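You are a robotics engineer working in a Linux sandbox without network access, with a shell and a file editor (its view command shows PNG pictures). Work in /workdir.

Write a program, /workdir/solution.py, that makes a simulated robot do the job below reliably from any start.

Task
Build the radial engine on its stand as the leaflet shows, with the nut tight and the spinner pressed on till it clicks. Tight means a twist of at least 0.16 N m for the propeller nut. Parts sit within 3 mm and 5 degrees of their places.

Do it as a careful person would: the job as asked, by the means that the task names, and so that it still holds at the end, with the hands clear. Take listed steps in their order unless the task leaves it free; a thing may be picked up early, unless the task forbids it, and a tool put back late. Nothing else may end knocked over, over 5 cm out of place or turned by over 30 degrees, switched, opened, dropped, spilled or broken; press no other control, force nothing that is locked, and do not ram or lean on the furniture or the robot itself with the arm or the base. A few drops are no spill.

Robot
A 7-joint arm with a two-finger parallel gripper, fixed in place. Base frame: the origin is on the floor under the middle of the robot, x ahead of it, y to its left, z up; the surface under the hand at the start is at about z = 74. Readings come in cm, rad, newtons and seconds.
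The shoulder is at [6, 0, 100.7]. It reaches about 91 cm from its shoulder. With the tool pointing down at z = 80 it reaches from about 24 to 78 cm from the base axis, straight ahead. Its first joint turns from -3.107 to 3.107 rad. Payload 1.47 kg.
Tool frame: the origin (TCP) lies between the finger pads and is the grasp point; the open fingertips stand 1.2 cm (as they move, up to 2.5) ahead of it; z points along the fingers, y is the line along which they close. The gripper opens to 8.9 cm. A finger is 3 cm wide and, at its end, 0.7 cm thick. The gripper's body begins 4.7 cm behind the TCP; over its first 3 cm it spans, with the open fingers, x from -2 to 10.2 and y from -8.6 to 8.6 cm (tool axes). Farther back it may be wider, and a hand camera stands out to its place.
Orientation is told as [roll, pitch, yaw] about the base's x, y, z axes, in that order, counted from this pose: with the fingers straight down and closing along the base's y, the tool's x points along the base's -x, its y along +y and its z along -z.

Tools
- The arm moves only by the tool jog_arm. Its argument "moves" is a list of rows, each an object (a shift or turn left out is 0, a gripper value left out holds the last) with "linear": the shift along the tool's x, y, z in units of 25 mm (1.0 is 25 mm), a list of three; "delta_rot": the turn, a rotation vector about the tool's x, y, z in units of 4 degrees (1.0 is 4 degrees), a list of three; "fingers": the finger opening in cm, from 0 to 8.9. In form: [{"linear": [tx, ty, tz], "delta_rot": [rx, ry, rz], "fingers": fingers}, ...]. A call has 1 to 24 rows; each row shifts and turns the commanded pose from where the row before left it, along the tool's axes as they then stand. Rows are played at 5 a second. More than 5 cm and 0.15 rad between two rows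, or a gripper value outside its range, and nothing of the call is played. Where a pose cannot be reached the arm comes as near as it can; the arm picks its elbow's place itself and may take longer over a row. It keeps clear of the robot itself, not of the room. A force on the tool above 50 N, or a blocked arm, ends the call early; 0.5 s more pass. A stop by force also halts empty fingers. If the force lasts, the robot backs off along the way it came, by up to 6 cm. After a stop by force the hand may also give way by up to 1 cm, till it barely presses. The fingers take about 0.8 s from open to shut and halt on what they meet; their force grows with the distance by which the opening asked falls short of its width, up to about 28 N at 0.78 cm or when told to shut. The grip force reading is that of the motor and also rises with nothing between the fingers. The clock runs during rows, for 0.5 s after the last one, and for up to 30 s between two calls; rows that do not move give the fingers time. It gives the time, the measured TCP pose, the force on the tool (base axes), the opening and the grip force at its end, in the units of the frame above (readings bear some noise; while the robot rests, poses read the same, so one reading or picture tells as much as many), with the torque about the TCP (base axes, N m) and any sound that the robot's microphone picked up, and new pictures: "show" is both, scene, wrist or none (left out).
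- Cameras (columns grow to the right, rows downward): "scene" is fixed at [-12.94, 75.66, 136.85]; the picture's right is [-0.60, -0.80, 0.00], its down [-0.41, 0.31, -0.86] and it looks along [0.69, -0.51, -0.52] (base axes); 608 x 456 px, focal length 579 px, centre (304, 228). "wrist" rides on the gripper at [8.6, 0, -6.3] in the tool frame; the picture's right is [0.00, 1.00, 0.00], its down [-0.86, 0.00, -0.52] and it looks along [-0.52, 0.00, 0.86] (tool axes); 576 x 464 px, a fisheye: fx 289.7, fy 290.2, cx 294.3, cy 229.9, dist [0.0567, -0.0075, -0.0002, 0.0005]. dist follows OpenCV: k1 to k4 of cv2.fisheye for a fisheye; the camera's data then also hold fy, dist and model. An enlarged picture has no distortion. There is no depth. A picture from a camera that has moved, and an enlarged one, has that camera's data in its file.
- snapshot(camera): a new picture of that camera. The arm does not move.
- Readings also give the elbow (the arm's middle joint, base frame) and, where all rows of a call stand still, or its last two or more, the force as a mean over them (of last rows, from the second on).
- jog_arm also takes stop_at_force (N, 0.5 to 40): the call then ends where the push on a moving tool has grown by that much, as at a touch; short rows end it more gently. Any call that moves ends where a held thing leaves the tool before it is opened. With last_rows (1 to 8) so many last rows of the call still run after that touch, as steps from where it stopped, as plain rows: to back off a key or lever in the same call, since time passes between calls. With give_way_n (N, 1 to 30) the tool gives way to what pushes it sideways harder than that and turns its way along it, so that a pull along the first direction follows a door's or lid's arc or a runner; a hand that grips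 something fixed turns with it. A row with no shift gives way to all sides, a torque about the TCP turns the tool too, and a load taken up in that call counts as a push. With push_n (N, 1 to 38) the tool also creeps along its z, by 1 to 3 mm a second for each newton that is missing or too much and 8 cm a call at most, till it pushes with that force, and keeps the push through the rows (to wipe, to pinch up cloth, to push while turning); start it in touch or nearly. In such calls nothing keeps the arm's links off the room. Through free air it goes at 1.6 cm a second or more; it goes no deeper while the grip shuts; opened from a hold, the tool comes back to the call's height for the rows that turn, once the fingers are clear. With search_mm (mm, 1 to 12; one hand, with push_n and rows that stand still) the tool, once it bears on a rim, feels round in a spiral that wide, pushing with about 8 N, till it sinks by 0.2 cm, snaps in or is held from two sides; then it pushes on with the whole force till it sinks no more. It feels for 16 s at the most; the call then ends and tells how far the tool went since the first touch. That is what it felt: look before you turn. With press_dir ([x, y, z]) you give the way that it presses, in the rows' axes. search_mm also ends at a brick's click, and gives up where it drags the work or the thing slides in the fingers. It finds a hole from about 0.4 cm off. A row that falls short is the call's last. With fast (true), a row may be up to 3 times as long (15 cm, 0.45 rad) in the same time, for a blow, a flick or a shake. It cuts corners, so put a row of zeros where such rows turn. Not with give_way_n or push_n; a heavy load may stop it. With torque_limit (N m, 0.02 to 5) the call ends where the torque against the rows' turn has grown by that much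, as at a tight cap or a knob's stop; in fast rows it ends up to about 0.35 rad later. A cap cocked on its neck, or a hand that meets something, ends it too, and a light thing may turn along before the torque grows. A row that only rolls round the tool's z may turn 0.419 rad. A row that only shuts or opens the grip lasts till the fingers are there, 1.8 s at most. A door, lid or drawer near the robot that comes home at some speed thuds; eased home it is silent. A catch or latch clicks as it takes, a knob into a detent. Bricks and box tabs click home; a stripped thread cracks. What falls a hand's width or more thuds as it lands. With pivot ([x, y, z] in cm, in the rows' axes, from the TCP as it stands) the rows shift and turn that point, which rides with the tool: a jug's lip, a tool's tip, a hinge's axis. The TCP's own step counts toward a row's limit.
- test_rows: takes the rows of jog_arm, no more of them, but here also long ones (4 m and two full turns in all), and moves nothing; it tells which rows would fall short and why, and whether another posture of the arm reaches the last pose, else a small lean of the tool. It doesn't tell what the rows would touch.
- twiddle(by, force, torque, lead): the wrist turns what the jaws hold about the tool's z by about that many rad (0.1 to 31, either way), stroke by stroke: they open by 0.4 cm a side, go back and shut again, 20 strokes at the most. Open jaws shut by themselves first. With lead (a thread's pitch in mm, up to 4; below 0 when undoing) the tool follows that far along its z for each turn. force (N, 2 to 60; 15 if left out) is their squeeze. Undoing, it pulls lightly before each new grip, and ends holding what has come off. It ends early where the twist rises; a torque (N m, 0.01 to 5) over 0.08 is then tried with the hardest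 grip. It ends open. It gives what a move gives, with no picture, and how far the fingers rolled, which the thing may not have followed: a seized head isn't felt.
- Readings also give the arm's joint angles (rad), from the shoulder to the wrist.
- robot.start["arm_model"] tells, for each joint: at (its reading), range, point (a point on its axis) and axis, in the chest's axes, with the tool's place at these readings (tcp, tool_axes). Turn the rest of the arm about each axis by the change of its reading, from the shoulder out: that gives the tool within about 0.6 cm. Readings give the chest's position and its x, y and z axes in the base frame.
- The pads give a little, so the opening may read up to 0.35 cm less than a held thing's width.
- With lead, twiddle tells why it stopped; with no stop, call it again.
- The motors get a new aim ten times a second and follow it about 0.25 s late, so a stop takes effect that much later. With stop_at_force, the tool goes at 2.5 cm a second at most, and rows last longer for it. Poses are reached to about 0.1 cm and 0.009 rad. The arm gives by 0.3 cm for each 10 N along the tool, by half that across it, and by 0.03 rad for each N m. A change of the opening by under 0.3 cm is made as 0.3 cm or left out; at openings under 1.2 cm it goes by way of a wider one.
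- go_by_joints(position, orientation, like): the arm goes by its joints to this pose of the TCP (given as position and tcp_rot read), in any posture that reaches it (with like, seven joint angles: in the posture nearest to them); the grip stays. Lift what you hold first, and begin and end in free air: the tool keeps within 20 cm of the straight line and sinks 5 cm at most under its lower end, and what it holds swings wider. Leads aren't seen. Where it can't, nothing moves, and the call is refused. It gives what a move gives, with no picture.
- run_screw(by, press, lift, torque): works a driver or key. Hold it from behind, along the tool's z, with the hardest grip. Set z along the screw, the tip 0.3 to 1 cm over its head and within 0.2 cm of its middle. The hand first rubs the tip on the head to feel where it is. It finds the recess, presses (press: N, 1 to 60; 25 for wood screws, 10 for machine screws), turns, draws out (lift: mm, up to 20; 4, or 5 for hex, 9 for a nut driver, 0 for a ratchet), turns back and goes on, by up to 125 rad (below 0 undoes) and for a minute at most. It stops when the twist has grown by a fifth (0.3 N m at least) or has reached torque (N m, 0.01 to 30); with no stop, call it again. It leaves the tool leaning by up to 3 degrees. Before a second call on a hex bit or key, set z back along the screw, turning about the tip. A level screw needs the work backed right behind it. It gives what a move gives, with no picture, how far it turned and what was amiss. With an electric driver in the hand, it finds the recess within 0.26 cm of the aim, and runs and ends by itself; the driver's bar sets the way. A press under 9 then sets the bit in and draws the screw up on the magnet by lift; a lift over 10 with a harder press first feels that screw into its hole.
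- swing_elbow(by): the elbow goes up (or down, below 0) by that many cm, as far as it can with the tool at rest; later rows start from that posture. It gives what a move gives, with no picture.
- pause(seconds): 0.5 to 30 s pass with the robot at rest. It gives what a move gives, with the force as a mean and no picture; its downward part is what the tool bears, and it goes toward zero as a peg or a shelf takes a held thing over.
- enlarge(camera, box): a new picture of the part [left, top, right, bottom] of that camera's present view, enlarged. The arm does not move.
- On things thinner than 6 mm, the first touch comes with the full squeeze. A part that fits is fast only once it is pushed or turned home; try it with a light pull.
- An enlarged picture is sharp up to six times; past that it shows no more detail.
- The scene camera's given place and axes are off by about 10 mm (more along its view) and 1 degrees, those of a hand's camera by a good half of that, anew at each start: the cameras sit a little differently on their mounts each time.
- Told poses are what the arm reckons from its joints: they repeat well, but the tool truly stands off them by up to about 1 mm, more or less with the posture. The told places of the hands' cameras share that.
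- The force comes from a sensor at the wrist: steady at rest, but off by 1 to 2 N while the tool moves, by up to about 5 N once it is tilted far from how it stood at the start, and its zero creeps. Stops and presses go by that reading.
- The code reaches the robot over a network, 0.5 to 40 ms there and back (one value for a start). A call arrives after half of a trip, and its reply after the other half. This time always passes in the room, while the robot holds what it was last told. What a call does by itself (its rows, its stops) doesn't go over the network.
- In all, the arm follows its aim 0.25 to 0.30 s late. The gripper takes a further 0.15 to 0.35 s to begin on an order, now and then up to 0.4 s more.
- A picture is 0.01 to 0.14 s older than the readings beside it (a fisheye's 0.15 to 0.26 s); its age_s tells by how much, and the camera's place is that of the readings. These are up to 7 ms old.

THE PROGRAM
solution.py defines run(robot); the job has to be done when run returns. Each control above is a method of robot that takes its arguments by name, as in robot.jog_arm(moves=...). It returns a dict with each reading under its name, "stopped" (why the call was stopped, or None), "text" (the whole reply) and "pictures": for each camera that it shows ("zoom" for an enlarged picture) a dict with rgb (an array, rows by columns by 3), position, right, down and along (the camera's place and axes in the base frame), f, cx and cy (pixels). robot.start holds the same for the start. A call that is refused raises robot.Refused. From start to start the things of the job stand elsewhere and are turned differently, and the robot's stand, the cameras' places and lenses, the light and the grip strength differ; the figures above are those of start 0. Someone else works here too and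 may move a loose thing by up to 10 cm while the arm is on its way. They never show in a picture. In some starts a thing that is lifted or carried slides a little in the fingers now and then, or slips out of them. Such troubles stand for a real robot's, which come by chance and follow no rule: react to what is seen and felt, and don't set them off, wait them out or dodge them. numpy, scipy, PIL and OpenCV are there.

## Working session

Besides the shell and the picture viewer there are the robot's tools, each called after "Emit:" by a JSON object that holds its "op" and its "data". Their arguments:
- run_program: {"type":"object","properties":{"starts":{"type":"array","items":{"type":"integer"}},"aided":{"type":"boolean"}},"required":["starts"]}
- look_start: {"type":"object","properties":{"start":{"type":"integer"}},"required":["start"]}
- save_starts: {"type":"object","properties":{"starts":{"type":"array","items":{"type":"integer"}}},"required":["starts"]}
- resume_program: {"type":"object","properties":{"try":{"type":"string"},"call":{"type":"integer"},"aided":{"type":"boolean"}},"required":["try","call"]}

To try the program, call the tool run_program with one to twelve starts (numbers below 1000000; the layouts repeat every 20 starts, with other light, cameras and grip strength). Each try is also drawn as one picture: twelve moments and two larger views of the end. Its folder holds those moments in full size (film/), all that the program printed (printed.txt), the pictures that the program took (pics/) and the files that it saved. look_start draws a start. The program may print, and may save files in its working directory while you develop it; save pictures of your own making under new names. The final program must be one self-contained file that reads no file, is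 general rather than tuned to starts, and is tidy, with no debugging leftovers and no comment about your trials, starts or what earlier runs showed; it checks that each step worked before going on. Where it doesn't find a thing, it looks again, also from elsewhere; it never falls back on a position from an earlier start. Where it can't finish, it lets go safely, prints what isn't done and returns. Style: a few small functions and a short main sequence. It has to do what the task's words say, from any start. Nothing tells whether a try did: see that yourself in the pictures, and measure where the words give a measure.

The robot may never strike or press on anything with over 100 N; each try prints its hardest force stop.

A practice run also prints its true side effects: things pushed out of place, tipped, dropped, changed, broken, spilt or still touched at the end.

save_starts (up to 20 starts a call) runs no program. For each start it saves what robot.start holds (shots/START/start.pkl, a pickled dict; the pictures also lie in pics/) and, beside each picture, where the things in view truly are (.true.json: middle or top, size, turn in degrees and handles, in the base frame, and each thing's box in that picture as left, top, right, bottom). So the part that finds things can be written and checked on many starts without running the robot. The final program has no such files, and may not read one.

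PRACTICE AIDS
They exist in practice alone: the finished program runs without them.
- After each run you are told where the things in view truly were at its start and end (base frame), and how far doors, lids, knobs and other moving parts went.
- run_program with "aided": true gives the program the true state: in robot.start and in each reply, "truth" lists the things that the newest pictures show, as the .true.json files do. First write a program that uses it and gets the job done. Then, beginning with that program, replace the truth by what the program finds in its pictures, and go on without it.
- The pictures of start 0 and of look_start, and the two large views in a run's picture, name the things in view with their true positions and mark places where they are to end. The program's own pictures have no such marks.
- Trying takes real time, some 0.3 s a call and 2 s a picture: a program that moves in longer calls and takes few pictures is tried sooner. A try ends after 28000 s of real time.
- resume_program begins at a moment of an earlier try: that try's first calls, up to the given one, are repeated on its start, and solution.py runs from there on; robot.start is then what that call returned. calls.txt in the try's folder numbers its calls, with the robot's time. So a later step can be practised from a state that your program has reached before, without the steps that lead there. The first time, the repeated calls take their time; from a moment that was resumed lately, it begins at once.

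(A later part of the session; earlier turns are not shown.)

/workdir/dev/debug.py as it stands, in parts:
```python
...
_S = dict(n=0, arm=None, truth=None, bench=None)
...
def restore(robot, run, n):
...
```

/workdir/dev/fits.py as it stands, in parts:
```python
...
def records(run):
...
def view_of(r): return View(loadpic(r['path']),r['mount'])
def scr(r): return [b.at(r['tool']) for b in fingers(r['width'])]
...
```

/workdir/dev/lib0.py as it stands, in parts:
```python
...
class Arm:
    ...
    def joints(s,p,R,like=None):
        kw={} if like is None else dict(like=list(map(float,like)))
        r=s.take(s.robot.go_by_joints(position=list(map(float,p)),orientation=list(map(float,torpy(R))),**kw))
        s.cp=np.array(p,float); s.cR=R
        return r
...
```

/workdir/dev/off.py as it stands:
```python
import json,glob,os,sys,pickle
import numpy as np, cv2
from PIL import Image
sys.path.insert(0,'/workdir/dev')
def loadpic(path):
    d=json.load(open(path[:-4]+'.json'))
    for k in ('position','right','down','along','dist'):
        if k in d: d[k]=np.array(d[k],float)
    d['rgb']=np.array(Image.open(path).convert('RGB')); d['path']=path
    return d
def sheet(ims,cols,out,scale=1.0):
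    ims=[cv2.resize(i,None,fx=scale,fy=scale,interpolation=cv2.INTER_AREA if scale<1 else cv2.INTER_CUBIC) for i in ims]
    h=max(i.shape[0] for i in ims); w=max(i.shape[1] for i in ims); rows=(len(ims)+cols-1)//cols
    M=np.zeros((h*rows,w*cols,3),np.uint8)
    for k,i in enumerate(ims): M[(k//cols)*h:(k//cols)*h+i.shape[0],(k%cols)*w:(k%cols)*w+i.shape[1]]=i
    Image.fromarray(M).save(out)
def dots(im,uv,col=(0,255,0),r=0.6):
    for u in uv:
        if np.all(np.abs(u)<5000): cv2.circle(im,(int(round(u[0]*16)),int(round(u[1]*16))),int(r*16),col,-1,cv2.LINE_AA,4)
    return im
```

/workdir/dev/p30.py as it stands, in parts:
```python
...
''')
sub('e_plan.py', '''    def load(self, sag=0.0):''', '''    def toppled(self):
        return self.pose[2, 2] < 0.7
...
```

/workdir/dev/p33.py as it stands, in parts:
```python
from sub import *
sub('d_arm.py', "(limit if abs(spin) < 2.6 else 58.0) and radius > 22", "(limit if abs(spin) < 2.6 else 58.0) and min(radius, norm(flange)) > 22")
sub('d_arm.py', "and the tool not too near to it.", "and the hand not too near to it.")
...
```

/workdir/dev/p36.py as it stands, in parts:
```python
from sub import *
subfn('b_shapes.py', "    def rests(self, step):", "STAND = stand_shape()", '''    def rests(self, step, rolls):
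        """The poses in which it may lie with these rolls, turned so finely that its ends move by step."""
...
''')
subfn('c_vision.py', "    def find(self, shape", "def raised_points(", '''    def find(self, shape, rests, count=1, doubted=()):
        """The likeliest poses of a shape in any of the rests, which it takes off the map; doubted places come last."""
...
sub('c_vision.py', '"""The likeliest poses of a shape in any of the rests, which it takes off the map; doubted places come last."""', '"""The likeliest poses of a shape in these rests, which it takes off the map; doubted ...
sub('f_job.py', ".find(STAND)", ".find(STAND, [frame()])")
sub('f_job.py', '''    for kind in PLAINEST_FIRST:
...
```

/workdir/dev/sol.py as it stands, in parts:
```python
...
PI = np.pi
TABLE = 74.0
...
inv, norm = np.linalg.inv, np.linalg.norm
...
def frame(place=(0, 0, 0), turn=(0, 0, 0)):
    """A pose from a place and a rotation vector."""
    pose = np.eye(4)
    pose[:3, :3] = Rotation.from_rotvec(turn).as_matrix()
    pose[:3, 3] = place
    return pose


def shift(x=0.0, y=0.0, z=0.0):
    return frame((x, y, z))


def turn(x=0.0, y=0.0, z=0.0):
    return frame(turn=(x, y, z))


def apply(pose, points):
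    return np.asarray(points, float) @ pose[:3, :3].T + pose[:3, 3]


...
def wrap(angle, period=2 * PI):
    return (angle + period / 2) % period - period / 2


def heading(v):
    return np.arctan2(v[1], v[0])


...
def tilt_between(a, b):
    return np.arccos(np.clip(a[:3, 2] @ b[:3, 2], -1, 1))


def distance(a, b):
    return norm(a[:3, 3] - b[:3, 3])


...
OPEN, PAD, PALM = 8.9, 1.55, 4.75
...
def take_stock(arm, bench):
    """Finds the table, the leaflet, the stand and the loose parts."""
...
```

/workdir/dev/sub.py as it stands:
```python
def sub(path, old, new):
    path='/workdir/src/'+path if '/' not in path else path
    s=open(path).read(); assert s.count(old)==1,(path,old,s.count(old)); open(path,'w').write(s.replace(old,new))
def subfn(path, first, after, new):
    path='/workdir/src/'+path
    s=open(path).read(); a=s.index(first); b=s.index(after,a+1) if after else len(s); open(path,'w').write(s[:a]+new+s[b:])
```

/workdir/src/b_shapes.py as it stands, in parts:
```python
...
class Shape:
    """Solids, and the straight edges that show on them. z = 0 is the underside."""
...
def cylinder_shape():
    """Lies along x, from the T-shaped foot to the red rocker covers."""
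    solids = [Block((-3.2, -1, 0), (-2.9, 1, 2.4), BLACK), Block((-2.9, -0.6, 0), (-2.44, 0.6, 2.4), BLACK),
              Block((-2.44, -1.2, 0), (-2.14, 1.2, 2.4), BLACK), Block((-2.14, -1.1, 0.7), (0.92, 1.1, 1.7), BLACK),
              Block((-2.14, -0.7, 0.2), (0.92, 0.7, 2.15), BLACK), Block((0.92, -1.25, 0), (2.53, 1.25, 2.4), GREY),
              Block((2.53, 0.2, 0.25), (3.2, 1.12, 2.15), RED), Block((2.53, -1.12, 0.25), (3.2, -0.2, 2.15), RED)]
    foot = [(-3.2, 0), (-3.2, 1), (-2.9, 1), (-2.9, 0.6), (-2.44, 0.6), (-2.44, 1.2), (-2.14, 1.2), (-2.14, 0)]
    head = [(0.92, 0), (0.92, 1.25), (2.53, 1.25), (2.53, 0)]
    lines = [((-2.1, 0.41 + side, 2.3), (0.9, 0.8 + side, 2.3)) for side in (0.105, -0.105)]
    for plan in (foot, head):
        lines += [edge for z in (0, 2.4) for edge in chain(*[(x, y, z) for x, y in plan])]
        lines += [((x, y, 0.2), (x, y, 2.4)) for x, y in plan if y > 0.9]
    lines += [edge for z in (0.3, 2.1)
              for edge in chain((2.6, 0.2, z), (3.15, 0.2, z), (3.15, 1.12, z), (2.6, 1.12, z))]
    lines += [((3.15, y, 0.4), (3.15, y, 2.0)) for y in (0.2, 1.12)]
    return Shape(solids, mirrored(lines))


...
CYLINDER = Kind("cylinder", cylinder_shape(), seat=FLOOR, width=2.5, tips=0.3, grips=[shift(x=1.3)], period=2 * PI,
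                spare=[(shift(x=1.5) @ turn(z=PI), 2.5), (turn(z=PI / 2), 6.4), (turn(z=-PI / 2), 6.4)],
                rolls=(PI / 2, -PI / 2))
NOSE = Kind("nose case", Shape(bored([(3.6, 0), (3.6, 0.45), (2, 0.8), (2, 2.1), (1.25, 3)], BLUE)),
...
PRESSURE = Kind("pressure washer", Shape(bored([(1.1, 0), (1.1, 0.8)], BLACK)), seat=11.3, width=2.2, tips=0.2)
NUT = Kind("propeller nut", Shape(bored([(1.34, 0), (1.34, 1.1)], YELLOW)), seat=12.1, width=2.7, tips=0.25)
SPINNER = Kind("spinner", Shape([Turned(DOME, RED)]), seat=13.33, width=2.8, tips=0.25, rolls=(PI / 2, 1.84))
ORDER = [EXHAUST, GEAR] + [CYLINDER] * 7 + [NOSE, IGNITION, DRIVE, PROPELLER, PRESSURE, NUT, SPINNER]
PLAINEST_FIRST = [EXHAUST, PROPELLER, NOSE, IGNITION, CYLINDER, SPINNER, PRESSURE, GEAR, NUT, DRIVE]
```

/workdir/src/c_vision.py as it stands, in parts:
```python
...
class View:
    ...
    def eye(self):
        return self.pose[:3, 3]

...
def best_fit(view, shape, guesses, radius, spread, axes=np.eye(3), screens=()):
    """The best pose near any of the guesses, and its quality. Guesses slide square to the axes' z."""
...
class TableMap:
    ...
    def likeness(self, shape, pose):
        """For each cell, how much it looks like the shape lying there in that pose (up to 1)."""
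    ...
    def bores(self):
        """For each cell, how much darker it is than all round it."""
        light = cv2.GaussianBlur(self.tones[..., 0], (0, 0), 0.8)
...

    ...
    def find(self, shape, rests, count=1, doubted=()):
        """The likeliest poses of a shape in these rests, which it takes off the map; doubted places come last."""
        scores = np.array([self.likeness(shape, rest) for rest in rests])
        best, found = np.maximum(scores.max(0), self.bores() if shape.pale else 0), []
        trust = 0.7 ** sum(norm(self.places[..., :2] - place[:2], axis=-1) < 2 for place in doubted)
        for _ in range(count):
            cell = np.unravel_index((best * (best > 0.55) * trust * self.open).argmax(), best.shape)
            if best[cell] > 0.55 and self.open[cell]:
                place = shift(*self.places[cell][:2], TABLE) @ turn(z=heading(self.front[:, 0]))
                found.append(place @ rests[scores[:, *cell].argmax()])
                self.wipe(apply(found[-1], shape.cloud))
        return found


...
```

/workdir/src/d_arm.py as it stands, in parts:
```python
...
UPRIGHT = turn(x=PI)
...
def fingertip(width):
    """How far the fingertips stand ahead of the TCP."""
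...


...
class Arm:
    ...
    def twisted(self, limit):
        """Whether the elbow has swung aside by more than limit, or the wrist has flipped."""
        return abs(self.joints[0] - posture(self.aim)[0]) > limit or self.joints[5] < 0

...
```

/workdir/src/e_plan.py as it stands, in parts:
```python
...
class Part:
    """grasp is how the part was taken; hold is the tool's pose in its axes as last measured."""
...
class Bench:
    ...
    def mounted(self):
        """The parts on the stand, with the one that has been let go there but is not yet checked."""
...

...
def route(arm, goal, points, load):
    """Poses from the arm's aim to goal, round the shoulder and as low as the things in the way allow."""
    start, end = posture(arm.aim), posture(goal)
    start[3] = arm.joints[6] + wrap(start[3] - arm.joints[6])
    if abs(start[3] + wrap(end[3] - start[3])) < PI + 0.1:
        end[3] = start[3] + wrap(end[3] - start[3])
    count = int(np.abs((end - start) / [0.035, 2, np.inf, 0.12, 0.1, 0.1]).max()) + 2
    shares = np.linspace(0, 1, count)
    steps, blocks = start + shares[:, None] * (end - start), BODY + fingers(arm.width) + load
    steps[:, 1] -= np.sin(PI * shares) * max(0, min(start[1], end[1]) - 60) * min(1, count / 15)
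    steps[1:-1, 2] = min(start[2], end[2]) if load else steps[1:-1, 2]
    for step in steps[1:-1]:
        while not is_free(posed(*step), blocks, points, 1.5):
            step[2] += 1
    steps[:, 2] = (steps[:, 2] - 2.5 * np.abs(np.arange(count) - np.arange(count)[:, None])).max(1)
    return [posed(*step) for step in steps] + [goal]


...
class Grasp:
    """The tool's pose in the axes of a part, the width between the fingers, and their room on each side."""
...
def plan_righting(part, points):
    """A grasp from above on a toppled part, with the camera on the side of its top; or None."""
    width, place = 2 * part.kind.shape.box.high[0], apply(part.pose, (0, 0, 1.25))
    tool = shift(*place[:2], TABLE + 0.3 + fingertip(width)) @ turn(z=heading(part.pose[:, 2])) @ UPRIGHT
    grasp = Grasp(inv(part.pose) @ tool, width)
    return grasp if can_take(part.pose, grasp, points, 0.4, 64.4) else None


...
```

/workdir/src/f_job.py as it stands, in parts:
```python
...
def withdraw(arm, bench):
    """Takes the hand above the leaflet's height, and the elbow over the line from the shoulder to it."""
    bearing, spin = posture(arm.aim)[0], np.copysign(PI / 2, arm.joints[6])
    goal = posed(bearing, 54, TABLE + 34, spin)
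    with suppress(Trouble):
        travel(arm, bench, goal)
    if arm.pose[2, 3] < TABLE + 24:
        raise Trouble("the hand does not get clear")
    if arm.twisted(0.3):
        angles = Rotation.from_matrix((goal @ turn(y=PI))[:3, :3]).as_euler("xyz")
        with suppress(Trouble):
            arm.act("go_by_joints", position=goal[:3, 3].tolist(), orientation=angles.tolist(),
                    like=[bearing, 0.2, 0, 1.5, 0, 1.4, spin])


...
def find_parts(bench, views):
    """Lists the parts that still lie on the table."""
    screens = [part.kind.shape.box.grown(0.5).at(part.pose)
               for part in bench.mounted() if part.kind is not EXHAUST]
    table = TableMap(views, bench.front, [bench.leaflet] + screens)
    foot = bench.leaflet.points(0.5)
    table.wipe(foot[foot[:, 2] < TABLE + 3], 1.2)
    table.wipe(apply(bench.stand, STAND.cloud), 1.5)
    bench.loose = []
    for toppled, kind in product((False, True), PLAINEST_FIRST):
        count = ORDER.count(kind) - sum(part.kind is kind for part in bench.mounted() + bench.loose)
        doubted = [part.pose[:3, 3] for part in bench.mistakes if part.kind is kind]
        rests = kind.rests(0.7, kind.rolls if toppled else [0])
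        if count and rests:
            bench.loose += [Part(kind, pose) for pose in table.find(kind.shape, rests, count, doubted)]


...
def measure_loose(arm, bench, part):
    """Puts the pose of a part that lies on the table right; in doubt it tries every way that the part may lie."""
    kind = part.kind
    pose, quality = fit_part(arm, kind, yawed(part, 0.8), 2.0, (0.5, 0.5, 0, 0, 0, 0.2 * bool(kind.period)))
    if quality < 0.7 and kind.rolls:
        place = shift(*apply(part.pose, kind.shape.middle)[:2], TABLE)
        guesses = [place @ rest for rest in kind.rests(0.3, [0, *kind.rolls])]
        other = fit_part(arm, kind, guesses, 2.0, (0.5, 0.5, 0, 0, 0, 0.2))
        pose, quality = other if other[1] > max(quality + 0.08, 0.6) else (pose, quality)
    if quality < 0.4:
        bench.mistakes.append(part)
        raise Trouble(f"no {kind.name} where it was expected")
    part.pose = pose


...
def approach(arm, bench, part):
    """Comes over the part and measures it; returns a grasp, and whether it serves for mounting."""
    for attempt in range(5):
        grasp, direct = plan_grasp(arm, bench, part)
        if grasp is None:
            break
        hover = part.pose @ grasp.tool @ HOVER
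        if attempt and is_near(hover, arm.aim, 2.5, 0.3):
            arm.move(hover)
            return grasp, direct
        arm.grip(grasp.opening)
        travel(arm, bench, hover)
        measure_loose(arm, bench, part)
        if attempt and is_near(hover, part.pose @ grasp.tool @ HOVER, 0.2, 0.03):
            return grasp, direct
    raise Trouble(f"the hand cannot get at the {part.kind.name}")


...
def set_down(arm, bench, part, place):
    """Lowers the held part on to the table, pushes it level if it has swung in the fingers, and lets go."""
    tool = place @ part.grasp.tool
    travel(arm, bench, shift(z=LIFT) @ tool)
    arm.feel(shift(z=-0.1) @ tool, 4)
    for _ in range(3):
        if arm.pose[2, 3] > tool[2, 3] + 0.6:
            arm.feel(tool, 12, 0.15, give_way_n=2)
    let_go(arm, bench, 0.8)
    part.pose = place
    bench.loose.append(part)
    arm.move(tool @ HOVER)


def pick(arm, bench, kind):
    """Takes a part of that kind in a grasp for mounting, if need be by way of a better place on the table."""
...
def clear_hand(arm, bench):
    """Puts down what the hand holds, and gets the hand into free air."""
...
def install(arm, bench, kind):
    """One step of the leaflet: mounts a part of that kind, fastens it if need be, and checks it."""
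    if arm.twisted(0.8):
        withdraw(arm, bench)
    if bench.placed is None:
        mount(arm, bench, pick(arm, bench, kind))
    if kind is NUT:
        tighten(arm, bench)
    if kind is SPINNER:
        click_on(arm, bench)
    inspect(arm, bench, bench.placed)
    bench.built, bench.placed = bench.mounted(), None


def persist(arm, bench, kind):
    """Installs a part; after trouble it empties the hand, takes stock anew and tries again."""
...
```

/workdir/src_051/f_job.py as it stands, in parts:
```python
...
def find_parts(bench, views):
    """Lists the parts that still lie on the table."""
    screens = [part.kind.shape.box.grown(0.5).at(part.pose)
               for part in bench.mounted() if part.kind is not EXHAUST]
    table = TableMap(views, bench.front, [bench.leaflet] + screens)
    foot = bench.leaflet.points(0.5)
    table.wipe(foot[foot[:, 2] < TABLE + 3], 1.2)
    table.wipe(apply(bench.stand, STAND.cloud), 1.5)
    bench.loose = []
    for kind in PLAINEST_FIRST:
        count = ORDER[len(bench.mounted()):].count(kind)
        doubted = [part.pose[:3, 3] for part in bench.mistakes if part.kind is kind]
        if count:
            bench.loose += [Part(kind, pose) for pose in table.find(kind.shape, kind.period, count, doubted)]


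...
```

```bash
cd /workdir/dev && cat > p37.py <<'EOF'
from sub import *
# the map: one pass, bores alone for the pale washer
sub('c_vision.py', '''        scores = np.array([self.likeness(shape, rest) for rest in rests])
        best, found = np.maximum(scores.max(0), self.bores() if shape.pale else 0), []
''', '''        scores = np.array([self.bores() if shape.pale else self.likeness(shape, rest) for rest in rests])
        best, found = scores.max(0), []
''')
sub('f_job.py', '''    for toppled, kind in product((False, True), PLAINEST_FIRST):
        count = ORDER.count(kind) - sum(part.kind is kind for part in bench.mounted() + bench.loose)
        doubted = [part.pose[:3, 3] for part in bench.mistakes if part.kind is kind]
        rests = kind.rests(0.7, kind.rolls if toppled else [0])
        if count and rests:
            bench.loose += [Part(kind, pose) for pose in table.find(kind.shape, rests, count, doubted)]
''', '''    for kind in PLAINEST_FIRST:
        count = ORDER[len(bench.mounted()):].count(kind)
        doubted = [part.pose[:3, 3] for part in bench.mistakes if part.kind is kind]
        if count:
            bench.loose += [Part(kind, pose) for pose in table.find(kind.shape, kind.rests(0.8, [0]), count, doubted)]
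''')
sub('f_job.py', '''            bench.loose += [Part(kind, pose) for pose in table.find(kind.shape, kind.rests(0.8, [0]), count, doubted)]
''', '''            poses = table.find(kind.shape, kind.rests(0.8, [0]), count, doubted)
            bench.loose += [Part(kind, pose) for pose in poses]
''')
# rods count twice; a cylinder may lie upside down
sub('b_shapes.py', "for side in (0.105, -0.105)]\n", "for side in (0.105, -0.105)]\n    lines *= 2  # the push rods count twice: nothing else tells its top from its underside\n")
sub('b_shapes.py', "rolls=(PI / 2, -PI / 2))", "rolls=(PI / 2, -PI / 2, PI))")
sub('e_plan.py', '''    width, place = 2 * part.kind.shape.box.high[0], apply(part.pose, (0, 0, 1.25))
    tool = shift(*place[:2], TABLE + 0.3 + fingertip(width)) @ turn(z=heading(part.pose[:, 2])) @ UPRIGHT
''', '''    width, place = 2 * part.kind.shape.box.high[0], apply(part.pose, (0, 0, 1.25))
    yaw = heading(part.pose[:, 1] + part.pose[:, 2])
    tool = shift(*place[:2], TABLE + 0.3 + fingertip(width)) @ turn(z=yaw) @ UPRIGHT
''')
sub('f_job.py', '''    for _ in range(3):
        grasp, direct = approach''', '''    for _ in range(4):
        grasp, direct = approach''')
# the flipped wrist
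sub('d_arm.py', "> limit or self.joints[5] < 0", "> limit or self.joints[5] < -0.5")
sub('e_plan.py', "    start[3] = arm.joints[6] + wrap(start[3] - arm.joints[6])\n", "    wound = arm.joints[4] + arm.joints[6]\n    start[3] = wound + wrap(start[3] - wound)\n")
sub('f_job.py', "np.copysign(PI / 2, arm.joints[6])", "np.copysign(PI / 2, arm.joints[5] * arm.joints[6])")
sub('f_job.py', '''    if arm.twisted(0.8):
        withdraw(arm, bench)
    if bench.placed is None:''', '''    if bench.placed is None:''')
sub('f_job.py', '''    for attempt in range(5):
        grasp, direct = plan_grasp''', '''    for attempt in range(5):
        if arm.twisted(PI if attempt else 0.8):
            withdraw(arm, bench)
        grasp, direct = plan_grasp''')
EOF
python p37.py; bash build.sh; cat > t34.py <<'EOF'
from fits import *
import collections
S=collections.defaultdict(list)
for d in sorted(glob.glob('/workdir/runs/051_*'))[int(sys.argv[1])::2]:
    for r in records(os.path.basename(d)):
        if r['name']!='cylinder' or not r['truth']: continue
        T=[t for t in r['truth'] if 'cyl' in t['name']]
        if not T: continue
        pose,q=best_fit(view_of(r),CYLINDER.shape,r['guesses'],r['radius'],r['spread'],r['axes'],scr(r))
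        mid=CYLINDER.shape.middle; t=min(T,key=lambda t:norm(apply(pose,mid)-t['centre']))
        e=lambda p:(norm(apply(p,mid)-t['centre']),abs(np.degrees(wrap(heading(p[:,0])-np.radians(t['yaw'])))),abs(np.degrees(tilt_between(p,np.eye(4)))-t['tilt']))
        S[r['spread'][0]].append([r['q'],q,*e(r['pose']),*e(pose),distance(pose,r['pose'])])
for k,v in S.items():
    v=np.array(v); print(k,len(v)); print(' mean',v.mean(0)); print(' min ',v.min(0)); print(' max ',v.max(0))
EOF
(python t34.py 0 > /tmp/a.txt &  python t34.py 1 > /tmp/b.txt; wait); cat /tmp/a.txt /tmp/b.txt
```

```text
0.5 56
 mean [0.8  0.81 0.11 0.28 0.   0.11 0.28 0.   0.  ]
 min  [0.73 0.73 0.01 0.01 0.   0.01 0.   0.   0.  ]
 max  [0.86 0.87 0.27 0.77 0.   0.27 0.76 0.   0.01]
0.3 43
 mean [0.81 0.84 0.15 0.26 0.69 0.17 0.25 0.74 0.04]
 min  [0.75 0.77 0.03 0.   0.06 0.05 0.01 0.07 0.  ]
 max  [0.86 0.88 0.26 0.87 2.12 0.33 0.88 1.85 0.22]
0.2 42
 mean [0.83 0.86 0.13 0.29 0.86 0.13 0.29 0.84 0.02]
 min  [0.77 0.8  0.05 0.01 0.01 0.05 0.   0.   0.  ]
 max  [0.88 0.9  0.22 0.69 1.9  0.23 0.7  1.92 0.08]
0.5 61
 mean [0.8  0.8  0.11 0.34 0.   0.11 0.34 0.   0.  ]
 min  [0.66 0.67 0.02 0.02 0.   0.02 0.01 0.   0.  ]
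 max  [0.86 0.87 0.3  0.81 0.   0.34 0.81 0.   0.1 ]
0.3 44
 mean [0.8  0.83 0.21 0.33 0.77 0.26 0.33 0.64 0.08]
 min  [0.5  0.5  0.07 0.   0.11 0.05 0.01 0.   0.  ]
 max  [0.87 0.89 1.63 1.12 7.13 2.06 0.92 1.59 1.58]
0.2 42
 mean [0.83 0.86 0.14 0.29 0.86 0.14 0.29 0.88 0.02]
 min  [0.78 0.81 0.02 0.01 0.05 0.03 0.   0.   0.01]
 max  [0.88 0.9  0.32 0.87 1.88 0.32 0.87 1.86 0.1 ]
```

```bash
cd /workdir/dev && cat > t35.py <<'EOF'
from fits import *
import collections
s1=CYLINDER.shape; rods=[i for i,e in enumerate(s1.ends) if abs(e[0][2]-2.3)<1e-6]
E=np.unique(s1.ends.reshape(-1,6),axis=0).reshape(-1,2,3); s0=Shape(s1.solids,list(E)); print(len(s1.ends),len(E))
A=[];H=[]
for d in sorted(glob.glob('/workdir/runs/051_*'))[int(sys.argv[1])::2]:
    for r in records(os.path.basename(d)):
        if r['name']!='cylinder' or not r['truth']: continue
        v=view_of(r); mid=s1.middle
        if r['spread'][0]==0.5:
            g=r['pose']@frame(mid)@turn(x=PI)@frame(-mid)
            A.append([best_fit(v,s,[p],0.6,r['spread'],r['axes'],scr(r))[1] for s in (s0,s1) for p in (r['pose'],g)])
        if r['spread'][0]==0.3:
            T=[t for t in r['truth'] if 'cyl' in t['name']]; t=min(T,key=lambda t:norm(apply(r['pose'],mid)-t['centre']))
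            pose,q=best_fit(v,s1,r['guesses'],r['radius'],r['spread'],r['axes'],scr(r))
            h=np.r_[r['axes'].T@(apply(r['pose'],mid)-t['centre']),r['axes'].T@(apply(pose,mid)-t['centre'])]
            if np.abs(h).max()>0.8: print(d[-11:],r['pic'],h,r['q'],q,t['tilt'])
            else: H.append(h)
A=np.array(A); print('flip-up n0',np.percentile(A[:,1]-A[:,0],[0,50,90,100]),'n1',np.percentile(A[:,3]-A[:,2],[0,50,90,100]))
H=np.array(H); print('mean',H.mean(0),'std',H.std(0))
EOF
(python t35.py 0 > /tmp/a.txt &  python t35.py 1 > /tmp/b.txt; wait); cat /tmp/a.txt /tmp/b.txt
```

```text
76 72
flip-up n0 [-0.05 -0.01  0.    0.01] n1 [-0.07 -0.02  0.    0.02]
mean [ 0.04 -0.   -0.07  0.07 -0.   -0.09] std [0.09 0.08 0.07 0.1  0.08 0.07]
76 72
051_start82 198 [ 1.26  0.03 -1.03  1.22 -0.01 -1.01] 0.5010353028110863 0.5002611428462744 37
051_start86 177 [ 0.23  0.03 -0.88  1.63  0.07 -1.26] 0.5090874139175459 0.6072890263924875 33
flip-up n0 [-0.05 -0.01  0.01  0.03] n1 [-0.08 -0.02  0.01  0.04]
mean [ 0.04 -0.   -0.09  0.07 -0.   -0.11] std [0.1  0.08 0.06 0.11 0.08 0.06]
```

```bash
cd /workdir/dev && cat > p38.py <<'EOF'
from sub import *
sub('b_shapes.py', "    lines *= 2  # the push rods count twice: nothing else tells its top from its underside\n", "")
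sub('f_job.py', "if quality < 0.7 and kind.rolls:", "if quality < 0.74 and kind.rolls:")
sub('f_job.py', "max(quality + 0.08, 0.6)", "max(quality + 0.05, 0.6)")
EOF
python p38.py; cat > x32.py <<'EOF'
def run(robot):
    arm, bench = restore(robot, '056_start88', 491)
    try:
        for kind in ORDER[len(bench.built):][:1]:
            persist(arm, bench, kind)
        withdraw(arm, bench)
        for kind in (PRESSURE, SPINNER, NUT):
            part = pick(arm, bench, kind)
            clear_hand(arm, bench)
    except Trouble as e:
        print('gave up', e)
EOF
bash build.sh dev/debug.py dev/x32.py; grep -E "^(49[0-2]|52[5-8]) " ../runs/056_start88/calls.txt
```

```text
490 847.7 s pause
491 847.7 s enlarge
492 849.5 s jog_arm
525 905.3 s jog_arm
526 908.8 s jog_arm
527 909.5 s jog_arm
528 910.4 s swing_elbow
```

Emit:
{"op": "resume_program", "data": {"try": "runs/056_start88", "call": 491, "aided": true}}

```text
start 88: the program ran to its end; ended at 1152 s after 188 calls; force stops 0; side effects: none; picture: runs/057_start88/film.png
truly, at the start (base frame, cm): exhaust ring middle [44.0, -30.8, 74.7], turned -138.0 degrees; cam gear middle [60.7, -28.8, 75.7], turned 113.0 degrees; nose case middle [37.0, -49.6, 75.5], turned 168.0 degrees; ignition ring middle [24.5, -29.0, 74.5], turned -11.0 degrees; drive washer middle [42.6, -16.4, 74.5], turned 53.0 degrees; two-blade propeller middle [83.2, -5.3, 74.6], turned 153.0 degrees; pressure washer middle [14.2, -40.5, 74.4], turned 95.0 degrees; engine cylinder middle [76.6, -17.6, 75.2], turned -44.0 degrees; engine cylinder middle [57.0, -6.0, 75.2], turned -172.0 degrees; engine cylinder middle [44.8, -8.4, 75.2], turned -76.0 degrees; engine cylinder middle [64.4, -1.8, 75.2],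 turned -111.0 degrees; engine cylinder middle [72.3, 13.1, 75.2], turned -153.0 degrees; engine cylinder middle [87.9, 11.3, 75.2], turned -171.0 degrees; engine cylinder middle [60.5, 7.6, 75.2], turned 56.0 degrees; propeller nut middle [27.9, -37.7, 74.5], turned -117.0 degrees; spinner middle [24.8, -48.0, 75.4], turned -173.0 degrees
truly, at the end (base frame, cm): exhaust ring middle [54.4, -19.0, 76.3], turned -137.0 degrees; cam gear middle [54.4, -19.1, 79.3], turned 105.0 degrees; nose case middle [37.0, -49.6, 75.5], turned 168.0 degrees; ignition ring middle [21.3, -28.8, 76.8], turned -90.0 degrees; drive washer middle [40.1, -19.2, 75.4], turned 135.0 degrees; two-blade propeller middle [83.2, -5.3, 74.6], turned 153.0 degrees; pressure washer middle [12.5, -44.5, 74.4], turned 108.0 degrees; engine cylinder middle [60.2, -18.4, 78.7], turned 6.0 degrees; engine cylinder middle [53.8, -24.8, 78.7], turned -96.0 degrees; engine cylinder middle [58.5, -23.2, 78.7], turned -45.0 degrees; engine cylinder middle [49.5, -22.2, 78.7], turned -148.0 degrees; engine cylinder middle [72.3, 13.1, 75.2], turned -153.0 degrees; engine cylinder middle [87.9, 11.3, 75.2], turned -171.0 degrees; engine cylinder middle [57.5, -14.2, 78.7], turned 58.0 degrees; propeller nut middle [22.4, -37.2, 74.5], turned -84.0 degrees; spinner middle [23.3, -51.4, 75.4], turned -128.0 degrees
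gave up stopped in row 5: the held thing left the tool; the commanded pose is now the measured one
```

```bash
cd /workdir && grep -v -E "fit stand|calibrate|TRUTH|plan_lift|sink|feel" runs/057_start88/log.txt | cut -c1-200 | head -70
```

```text
[491 t848] CHECKPOINT cylinder
[495 t855]   fit cylinder q=0.50 d=[-0.15  0.03 -0.  ] r(deg)=[ 0.   -0.   -1.12] err [-0.01 -0.19 -0.  ] yaw -1.1 truetilt 90
[497 t857]   fit cylinder q=0.68 d=[-0.15  0.09 -0.  ] r(deg)=[ 0.   -0.   50.89] err [-0.02 -0.12  0.05] yaw -0.1 truetilt 90
[501 t865]   fit cylinder q=0.65 d=[-0.    0.03 -0.  ] r(deg)=[ 0.   -0.   -0.89] err [-0.02 -0.09  0.05] yaw -1.0 truetilt 90
[503 t866]   fit cylinder q=0.72 d=[ 0.    0.03 -0.  ] r(deg)=[-163.01  -76.33   -0.  ] err [-0.01 -0.1   0.05] yaw -0.8 truetilt 90
[508 t877]   fit cylinder q=0.70 d=[ 0.02 -0.03 -0.  ] r(deg)=[ 0.   -0.    0.72] err [ 0.01 -0.12  0.05] yaw -0.1 truetilt 90
[510 t878]   fit cylinder q=0.70 d=[ 0.02 -0.02 -0.  ] r(deg)=[-162.52  -77.38   -0.  ] err [ 0.01 -0.12  0.05] yaw -0.1 truetilt 90
[514 t886] take (0.0s) cylinder post [ 0.16 53.3  76.28  0.85  0.    0.  ] w 6.45 q [ 0.2   0.51 -0.04  1.99  0.03  0.64  0.82] F [-0.2, -0.4, 0.0]
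[520 t899] set_down (0.0s) post [ 0.21 51.42 80.97  0.98  0.    1.  ] w 8.03 q [ 1.27  0.56 -0.82  2.24 -1.23  0.61  2.44] F [-0.1, -0.4, -0.1]
[522 t904] withdraw (0.0s) post [  0.21  54.01 108.05   1.57   0.    -0.  ] w 8.03 q [ 0.25  0.22 -0.04  1.44  0.01  1.48  1.56] F [-0.1, -0.8, -0.2]
[526 t911]   fit cylinder q=0.83 d=[-0.49  0.34  0.  ] r(deg)=[-0.   0.   0.2] err [ 0.05 -0.08  0.  ] yaw -0.2 truetilt 0
[531 t918] take (0.0s) cylinder post [ 0.12 56.7  76.72 -0.68 -0.   -0.  ] w 2.53 q [-0.01  0.6   0.14  1.83 -0.12  0.72 -0.59] F [-0.2, 0.1, 0.0]
[535 t925]   fit cylinder q=0.85 d=[ 0.08  0.08 -0.12] r(deg)=[-0.05  0.14 -0.51] err [ 0.1  -0.02  0.04] yaw 0.2 truetilt 0
[538 t929] enter (0.2s) post [-0.25 53.78 81.76 -1.24  0.   -0.  ] w 2.53 q [-0.36  0.42  0.12  1.94 -0.07  0.78 -1.19] F [-0.2, -0.2, -0.3]
[541 t934] lower (0.0s) h 0.09
[547 t942]   fit cylinder q=0.82 d=[-0.06 -0.06 -0.1 ] r(deg)=[-0.   -0.09 -0.02] err [ 0.01 -0.12 -0.03] yaw -0.2 truetilt 2
[547 t942] install (4.6s) =====cylinder
[548 t945] withdraw (0.0s) post [ -0.25  53.96 107.98  -1.58  -0.     0.01] w 8.89 q [-0.38  0.22  0.15  1.45 -0.03  1.48 -1.56] F [-0.3, -0.1, -0.1]
[553 t956]   fit pressure washer q=0.37 d=[-0.14  0.08  0.  ] r(deg)=[-0.  0. -0.] err [-0.04  0.01 -0.7 ] yaw 0.0 truetilt 90
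[555 t958]   fit pressure washer q=0.92 d=[-0.05  0.08 -0.  ] r(deg)=[  0.   -0.  -88.8] err [ 0.05  0.   -0.  ] yaw 0.0 truetilt 90
[560 t965] take (0.0s) pressure washer post [-1.44 40.98 76.76 -1.4   0.    0.  ] w 2.11 q [-0.99  0.22 -0.43  2.47  0.2   0.49 -1.55] F [0.0, -0.4, -0.1]
[566 t977] set_down (0.0s) post [-1.61 44.6  81.25 -1.62  0.01  1.  ] w 3.72 q [-1.64  0.56 -0.41  1.99  1.03  1.49 -2.66] F [-0.1, -0.2, 0.0]
[570 t983]   fit pressure washer q=0.89 d=[-0.67 -0.1  -0.  ] r(deg)=[-0. -0.  0.] err [ 0.06 -0.01 -0.  ] yaw 0.0 truetilt 0
[575 t990] take (0.0s) pressure washer post [-1.44 44.8  76.71 -1.45  0.    0.  ] w 2.11 q [-1.02  0.32 -0.41  2.32  0.25  0.55 -1.64] F [-0.1, -0.1, 0.2]
[577 t992]   TEXT swing_elbow out of reach, approached as far as the arm can: row 1
[582 t1002] set_down (0.0s) post [-1.42 44.85 84.73 -1.46  0.    0.  ] w 3.63 q [-0.95  0.12 -0.47  2.29  0.09  0.75 -1.53] F [0.1, 0.2, -0.1]
[582 t1002] clear_hand (0.0s) post [-1.42 44.85 84.73 -1.46  0.    0.  ] w 3.63 q [-0.95  0.12 -0.47  2.29  0.09  0.75 -1.53] F [0.1, 0.2, -0.1]
[586 t1006]   fit spinner q=0.42 d=[-0.52 -0.22  0.  ] r(deg)=[-0.  0. -0.] err [-0.68 -0.31  0.25] yaw 0.0 truetilt 105
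[588 t1008]   fit spinner q=0.89 d=[ 0.27  0.04 -0.17] r(deg)=[ 10.76  14.7  112.07] err [ 0.11 -0.05  0.03] yaw 0.0 truetilt 105
[593 t1015] take (0.0s) spinner post [-1.25 51.8  76.81 -1.6   0.    0.  ] w 2.75 q [-0.95  0.48 -0.3   2.05  0.23  0.64 -1.76] F [-0.4, 0.1, 0.0]
[599 t1027] set_down (0.0s) post [-1.42 53.06 81.26 -1.78 -0.    1.  ] w 4.36 q [-1.69  0.81 -0.1   1.51  0.86  1.56 -2.49] F [-0.1, 0.1, 0.1]
[603 t1033]   fit spinner q=0.38 d=[ 1.77 -0.59 -0.  ] r(deg)=[0. 0. 0.] err [-0.24 -0.25  0.25] yaw 0.0 truetilt 105
[605 t1035]   fit spinner q=0.92 d=[ 2.1  -0.33 -0.17] r(deg)=[  7.9   18.28 137.52] err [0.1  0.01 0.03] yaw 0.0 truetilt 105
[609 t1040]   fit spinner q=0.83 d=[-0.01  0.01 -0.  ] r(deg)=[-0.  0.  0.] err [0.09 0.02 0.03] yaw 0.0 truetilt 105
[613 t1046] take (0.0s) spinner post [-1.24 53.11 76.77 -2.04  0.   -0.  ] w 2.75 q [-1.04  0.51 -0.2   1.99  0.15  0.66 -2.14] F [0.0, 0.2, 0.5]
[619 t1059] set_down (0.0s) post [-1.4  52.36 81.2  -1.41  0.    1.  ] w 4.36 q [-1.69  0.6  -0.07  1.89  1.09  1.26 -2.47] F [0.1, 0.5, 0.4]
[623 t1064]   fit spinner q=0.41 d=[ 1.45 -0.15 -0.  ] r(deg)=[0. 0. 0.] err [-0.67 -0.06  0.25] yaw 0.0 truetilt 105
[625 t1066]   fit spinner q=0.90 d=[ 2.24 -0.14 -0.17] r(deg)=[12.55 11.73 90.81] err [ 0.12 -0.06  0.03] yaw 0.0 truetilt 105
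[630 t1074] take (0.0s) spinner post [-1.21 55.12 76.83 -1.19  0.    0.  ] w 2.75 q [-0.98  0.56 -0.25  1.9   0.21  0.7  -1.33] F [0.2, 0.5, 1.0]
[636 t1087] set_down (0.0s) post [-1.39 52.   81.25 -1.36  0.    1.  ] w 4.36 q [-1.74  0.56 -0.01  1.94  1.11  1.2  -2.47] F [0.0, 0.1, 0.2]
[640 t1092]   fit spinner q=0.84 d=[-1.21 -0.02 -0.  ] r(deg)=[-0. -0.  0.] err [ 0.07 -0.04  0.05] yaw 0.0 truetilt 0
[645 t1100] take (0.0s) spinner post [-1.27 53.95 76.76 -1.5  -0.    0.  ] w 2.68 q [-1.09  0.53 -0.19  1.96  0.15  0.67 -1.61] F [0.2, 0.2, 0.2]
[647 t1102]   TEXT swing_elbow out of reach, approached as far as the arm can: row 1
[652 t1112] set_down (0.0s) post [-1.25 54.21 84.73 -1.5  -0.    0.  ] w 4.31 q [-1.06  0.38 -0.21  1.91  0.11  0.86 -1.57] F [0.4, 0.4, 0.3]
[652 t1112] clear_hand (0.0s) post [-1.25 54.21 84.73 -1.5  -0.    0.  ] w 4.31 q [-1.06  0.38 -0.21  1.91  0.11  0.86 -1.57] F [0.4, 0.4, 0.3]
[656 t1116]   fit propeller nut q=0.36 d=[-0.58  0.02  0.  ] r(deg)=[ 0.  0. -0.] err [-0.62 -0.01 -0.85] yaw 0.0 truetilt 90
[658 t1118]   fit propeller nut q=0.85 d=[ 0.11  0.02 -0.  ] r(deg)=[ -0.     0.   -82.19] err [ 0.07 -0.01 -0.06] yaw 0.0 truetilt 90
[663 t1126] take (0.0s) propeller nut post [-1.11 42.74 76.77 -1.11  0.   -0.  ] w 2.75 q [-0.92  0.24 -0.18  2.4   0.09  0.5  -1.18] F [0.2, 0.6, 0.4]
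[669 t1138] set_down (0.0s) post [-1.33 38.51 81.17 -1.36 -0.    1.  ] w 4.36 q [-1.48  0.29 -0.34  2.4   1.15  1.25 -2.69] F [0.4, 0.6, 0.0]
[673 t1144]   fit propeller nut q=0.78 d=[-0.82 -0.19 -0.  ] r(deg)=[-0. -0.  0.] err [ 0.08 -0.07  0.05] yaw 0.0 truetilt 0
[678 t1151] take (0.0s) propeller nut post [-1.16 40.93 76.71 -0.91  0.   -0.  ] w 2.75 q [-1.11  0.2  -0.04  2.47  0.02  0.47 -0.93] F [0.4, 0.0, 0.1]
[679 t1151]   STOP jog_arm stopped in row 5: the held thing left the tool; the commanded pose is now the measured one [22.36, -37.43, 80.04] F [0.0, 0.2, -0.3]
```

```bash
cd /workdir/dev && cat > p39.py <<'EOF'
from sub import *
sub('e_plan.py', '''    yaw = heading(part.pose[:, 1] + part.pose[:, 2])
    tool = shift(*place[:2], TABLE + 0.3 + fingertip(width)) @ turn(z=yaw) @ UPRIGHT
    grasp = Grasp(inv(part.pose) @ tool, width)
''', '''    yaw, pitch = heading(part.pose[:, 1] + part.pose[:, 2]), max(part.pose[2, 2], -0.3)
    tips = shift(*place[:2], TABLE + 0.3 - PAD * pitch) @ turn(z=yaw) @ UPRIGHT @ turn(y=pitch)
    grasp = Grasp(inv(part.pose) @ tips @ shift(z=-fingertip(width)), width)
''')
EOF
python p39.py; cat > x32.py <<'EOF'
def run(robot):
    arm, bench = restore(robot, '056_start88', 491)
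    _S['n'] = 535
    withdraw(arm, bench)
    take_stock(arm, bench)
    try:
        persist(arm, bench, CYLINDER)
        withdraw(arm, bench)
        for kind in (SPINNER,):
            part = pick(arm, bench, kind)
            clear_hand(arm, bench)
    except Trouble as e:
        print('gave up', e)
EOF
bash build.sh dev/debug.py dev/x32.py
```

```text
(no output)
```

Emit:
{"op": "resume_program", "data": {"try": "runs/056_start88", "call": 535, "aided": true}}

```text
start 88: the program ran to its end; ended at 1811 s after 368 calls; force stops 0; side effects: none; picture: runs/058_start88/film.png
truly, at the start (base frame, cm): exhaust ring middle [44.0, -30.8, 74.7], turned -138.0 degrees; cam gear middle [60.7, -28.8, 75.7], turned 113.0 degrees; nose case middle [37.0, -49.6, 75.5], turned 168.0 degrees; ignition ring middle [24.5, -29.0, 74.5], turned -11.0 degrees; drive washer middle [42.6, -16.4, 74.5], turned 53.0 degrees; two-blade propeller middle [83.2, -5.3, 74.6], turned 153.0 degrees; pressure washer middle [14.2, -40.5, 74.4], turned 95.0 degrees; engine cylinder middle [76.6, -17.6, 75.2], turned -44.0 degrees; engine cylinder middle [57.0, -6.0, 75.2], turned -172.0 degrees; engine cylinder middle [44.8, -8.4, 75.2], turned -76.0 degrees; engine cylinder middle [64.4, -1.8, 75.2], turned -111.0 degrees; engine cylinder middle [72.3, 13.1, 75.2], turned -153.0 degrees; engine cylinder middle [87.9, 11.3, 75.2], turned -171.0 degrees; engine cylinder middle [60.5, 7.6, 75.2], turned 56.0 degrees; propeller nut middle [27.9, -37.7, 74.5], turned -117.0 degrees; spinner middle [24.8, -48.0, 75.4], turned -173.0 degrees
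truly, at the end (base frame, cm): exhaust ring middle [54.4, -19.0, 76.3], turned -137.0 degrees; cam gear middle [54.4, -19.1, 79.3], turned 105.0 degrees; ignition ring middle [21.3, -28.8, 76.8], turned -90.0 degrees; drive washer middle [40.1, -19.2, 75.4], turned 135.0 degrees; two-blade propeller middle [83.2, -5.3, 74.6], turned 153.0 degrees; pressure washer middle [10.6, -40.6, 75.1], turned 88.0 degrees; engine cylinder middle [60.2, -18.4, 78.7], turned 6.0 degrees; engine cylinder middle [53.8, -24.8, 78.7], turned -96.0 degrees; engine cylinder middle [58.5, -23.2, 78.7], turned -45.0 degrees; engine cylinder middle [72.3, 13.1, 75.2], turned -153.0 degrees; engine cylinder middle [87.9, 11.3, 75.2], turned -171.0 degrees; engine cylinder middle [56.5, -7.1, 75.2], turned 24.0 degrees; propeller nut middle [24.3, -38.3, 75.4], turned -90.0 degrees; spinner middle [22.5, -49.0, 75.2], turned -31.0 degrees; crankcase stand middle [54.4, -19.1, 81.1], turned -135.0 degrees; leaflet middle [78.2, -42.8, 87.3], turned -133.0 degrees
Trouble: the hand cannot get at the cylinder
Trouble: the hand cannot get at the cylinder
Trouble: the hand cannot get at the cylinder
Trouble: the hand cannot get at the cylinder
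Trouble: the hand cannot get at the cylinder
Trouble: the hand cannot get at the cylinder
Trouble: the hand cannot get at the cylinder
Trouble: the hand cannot get at the cylinder
gave up too many tries
```

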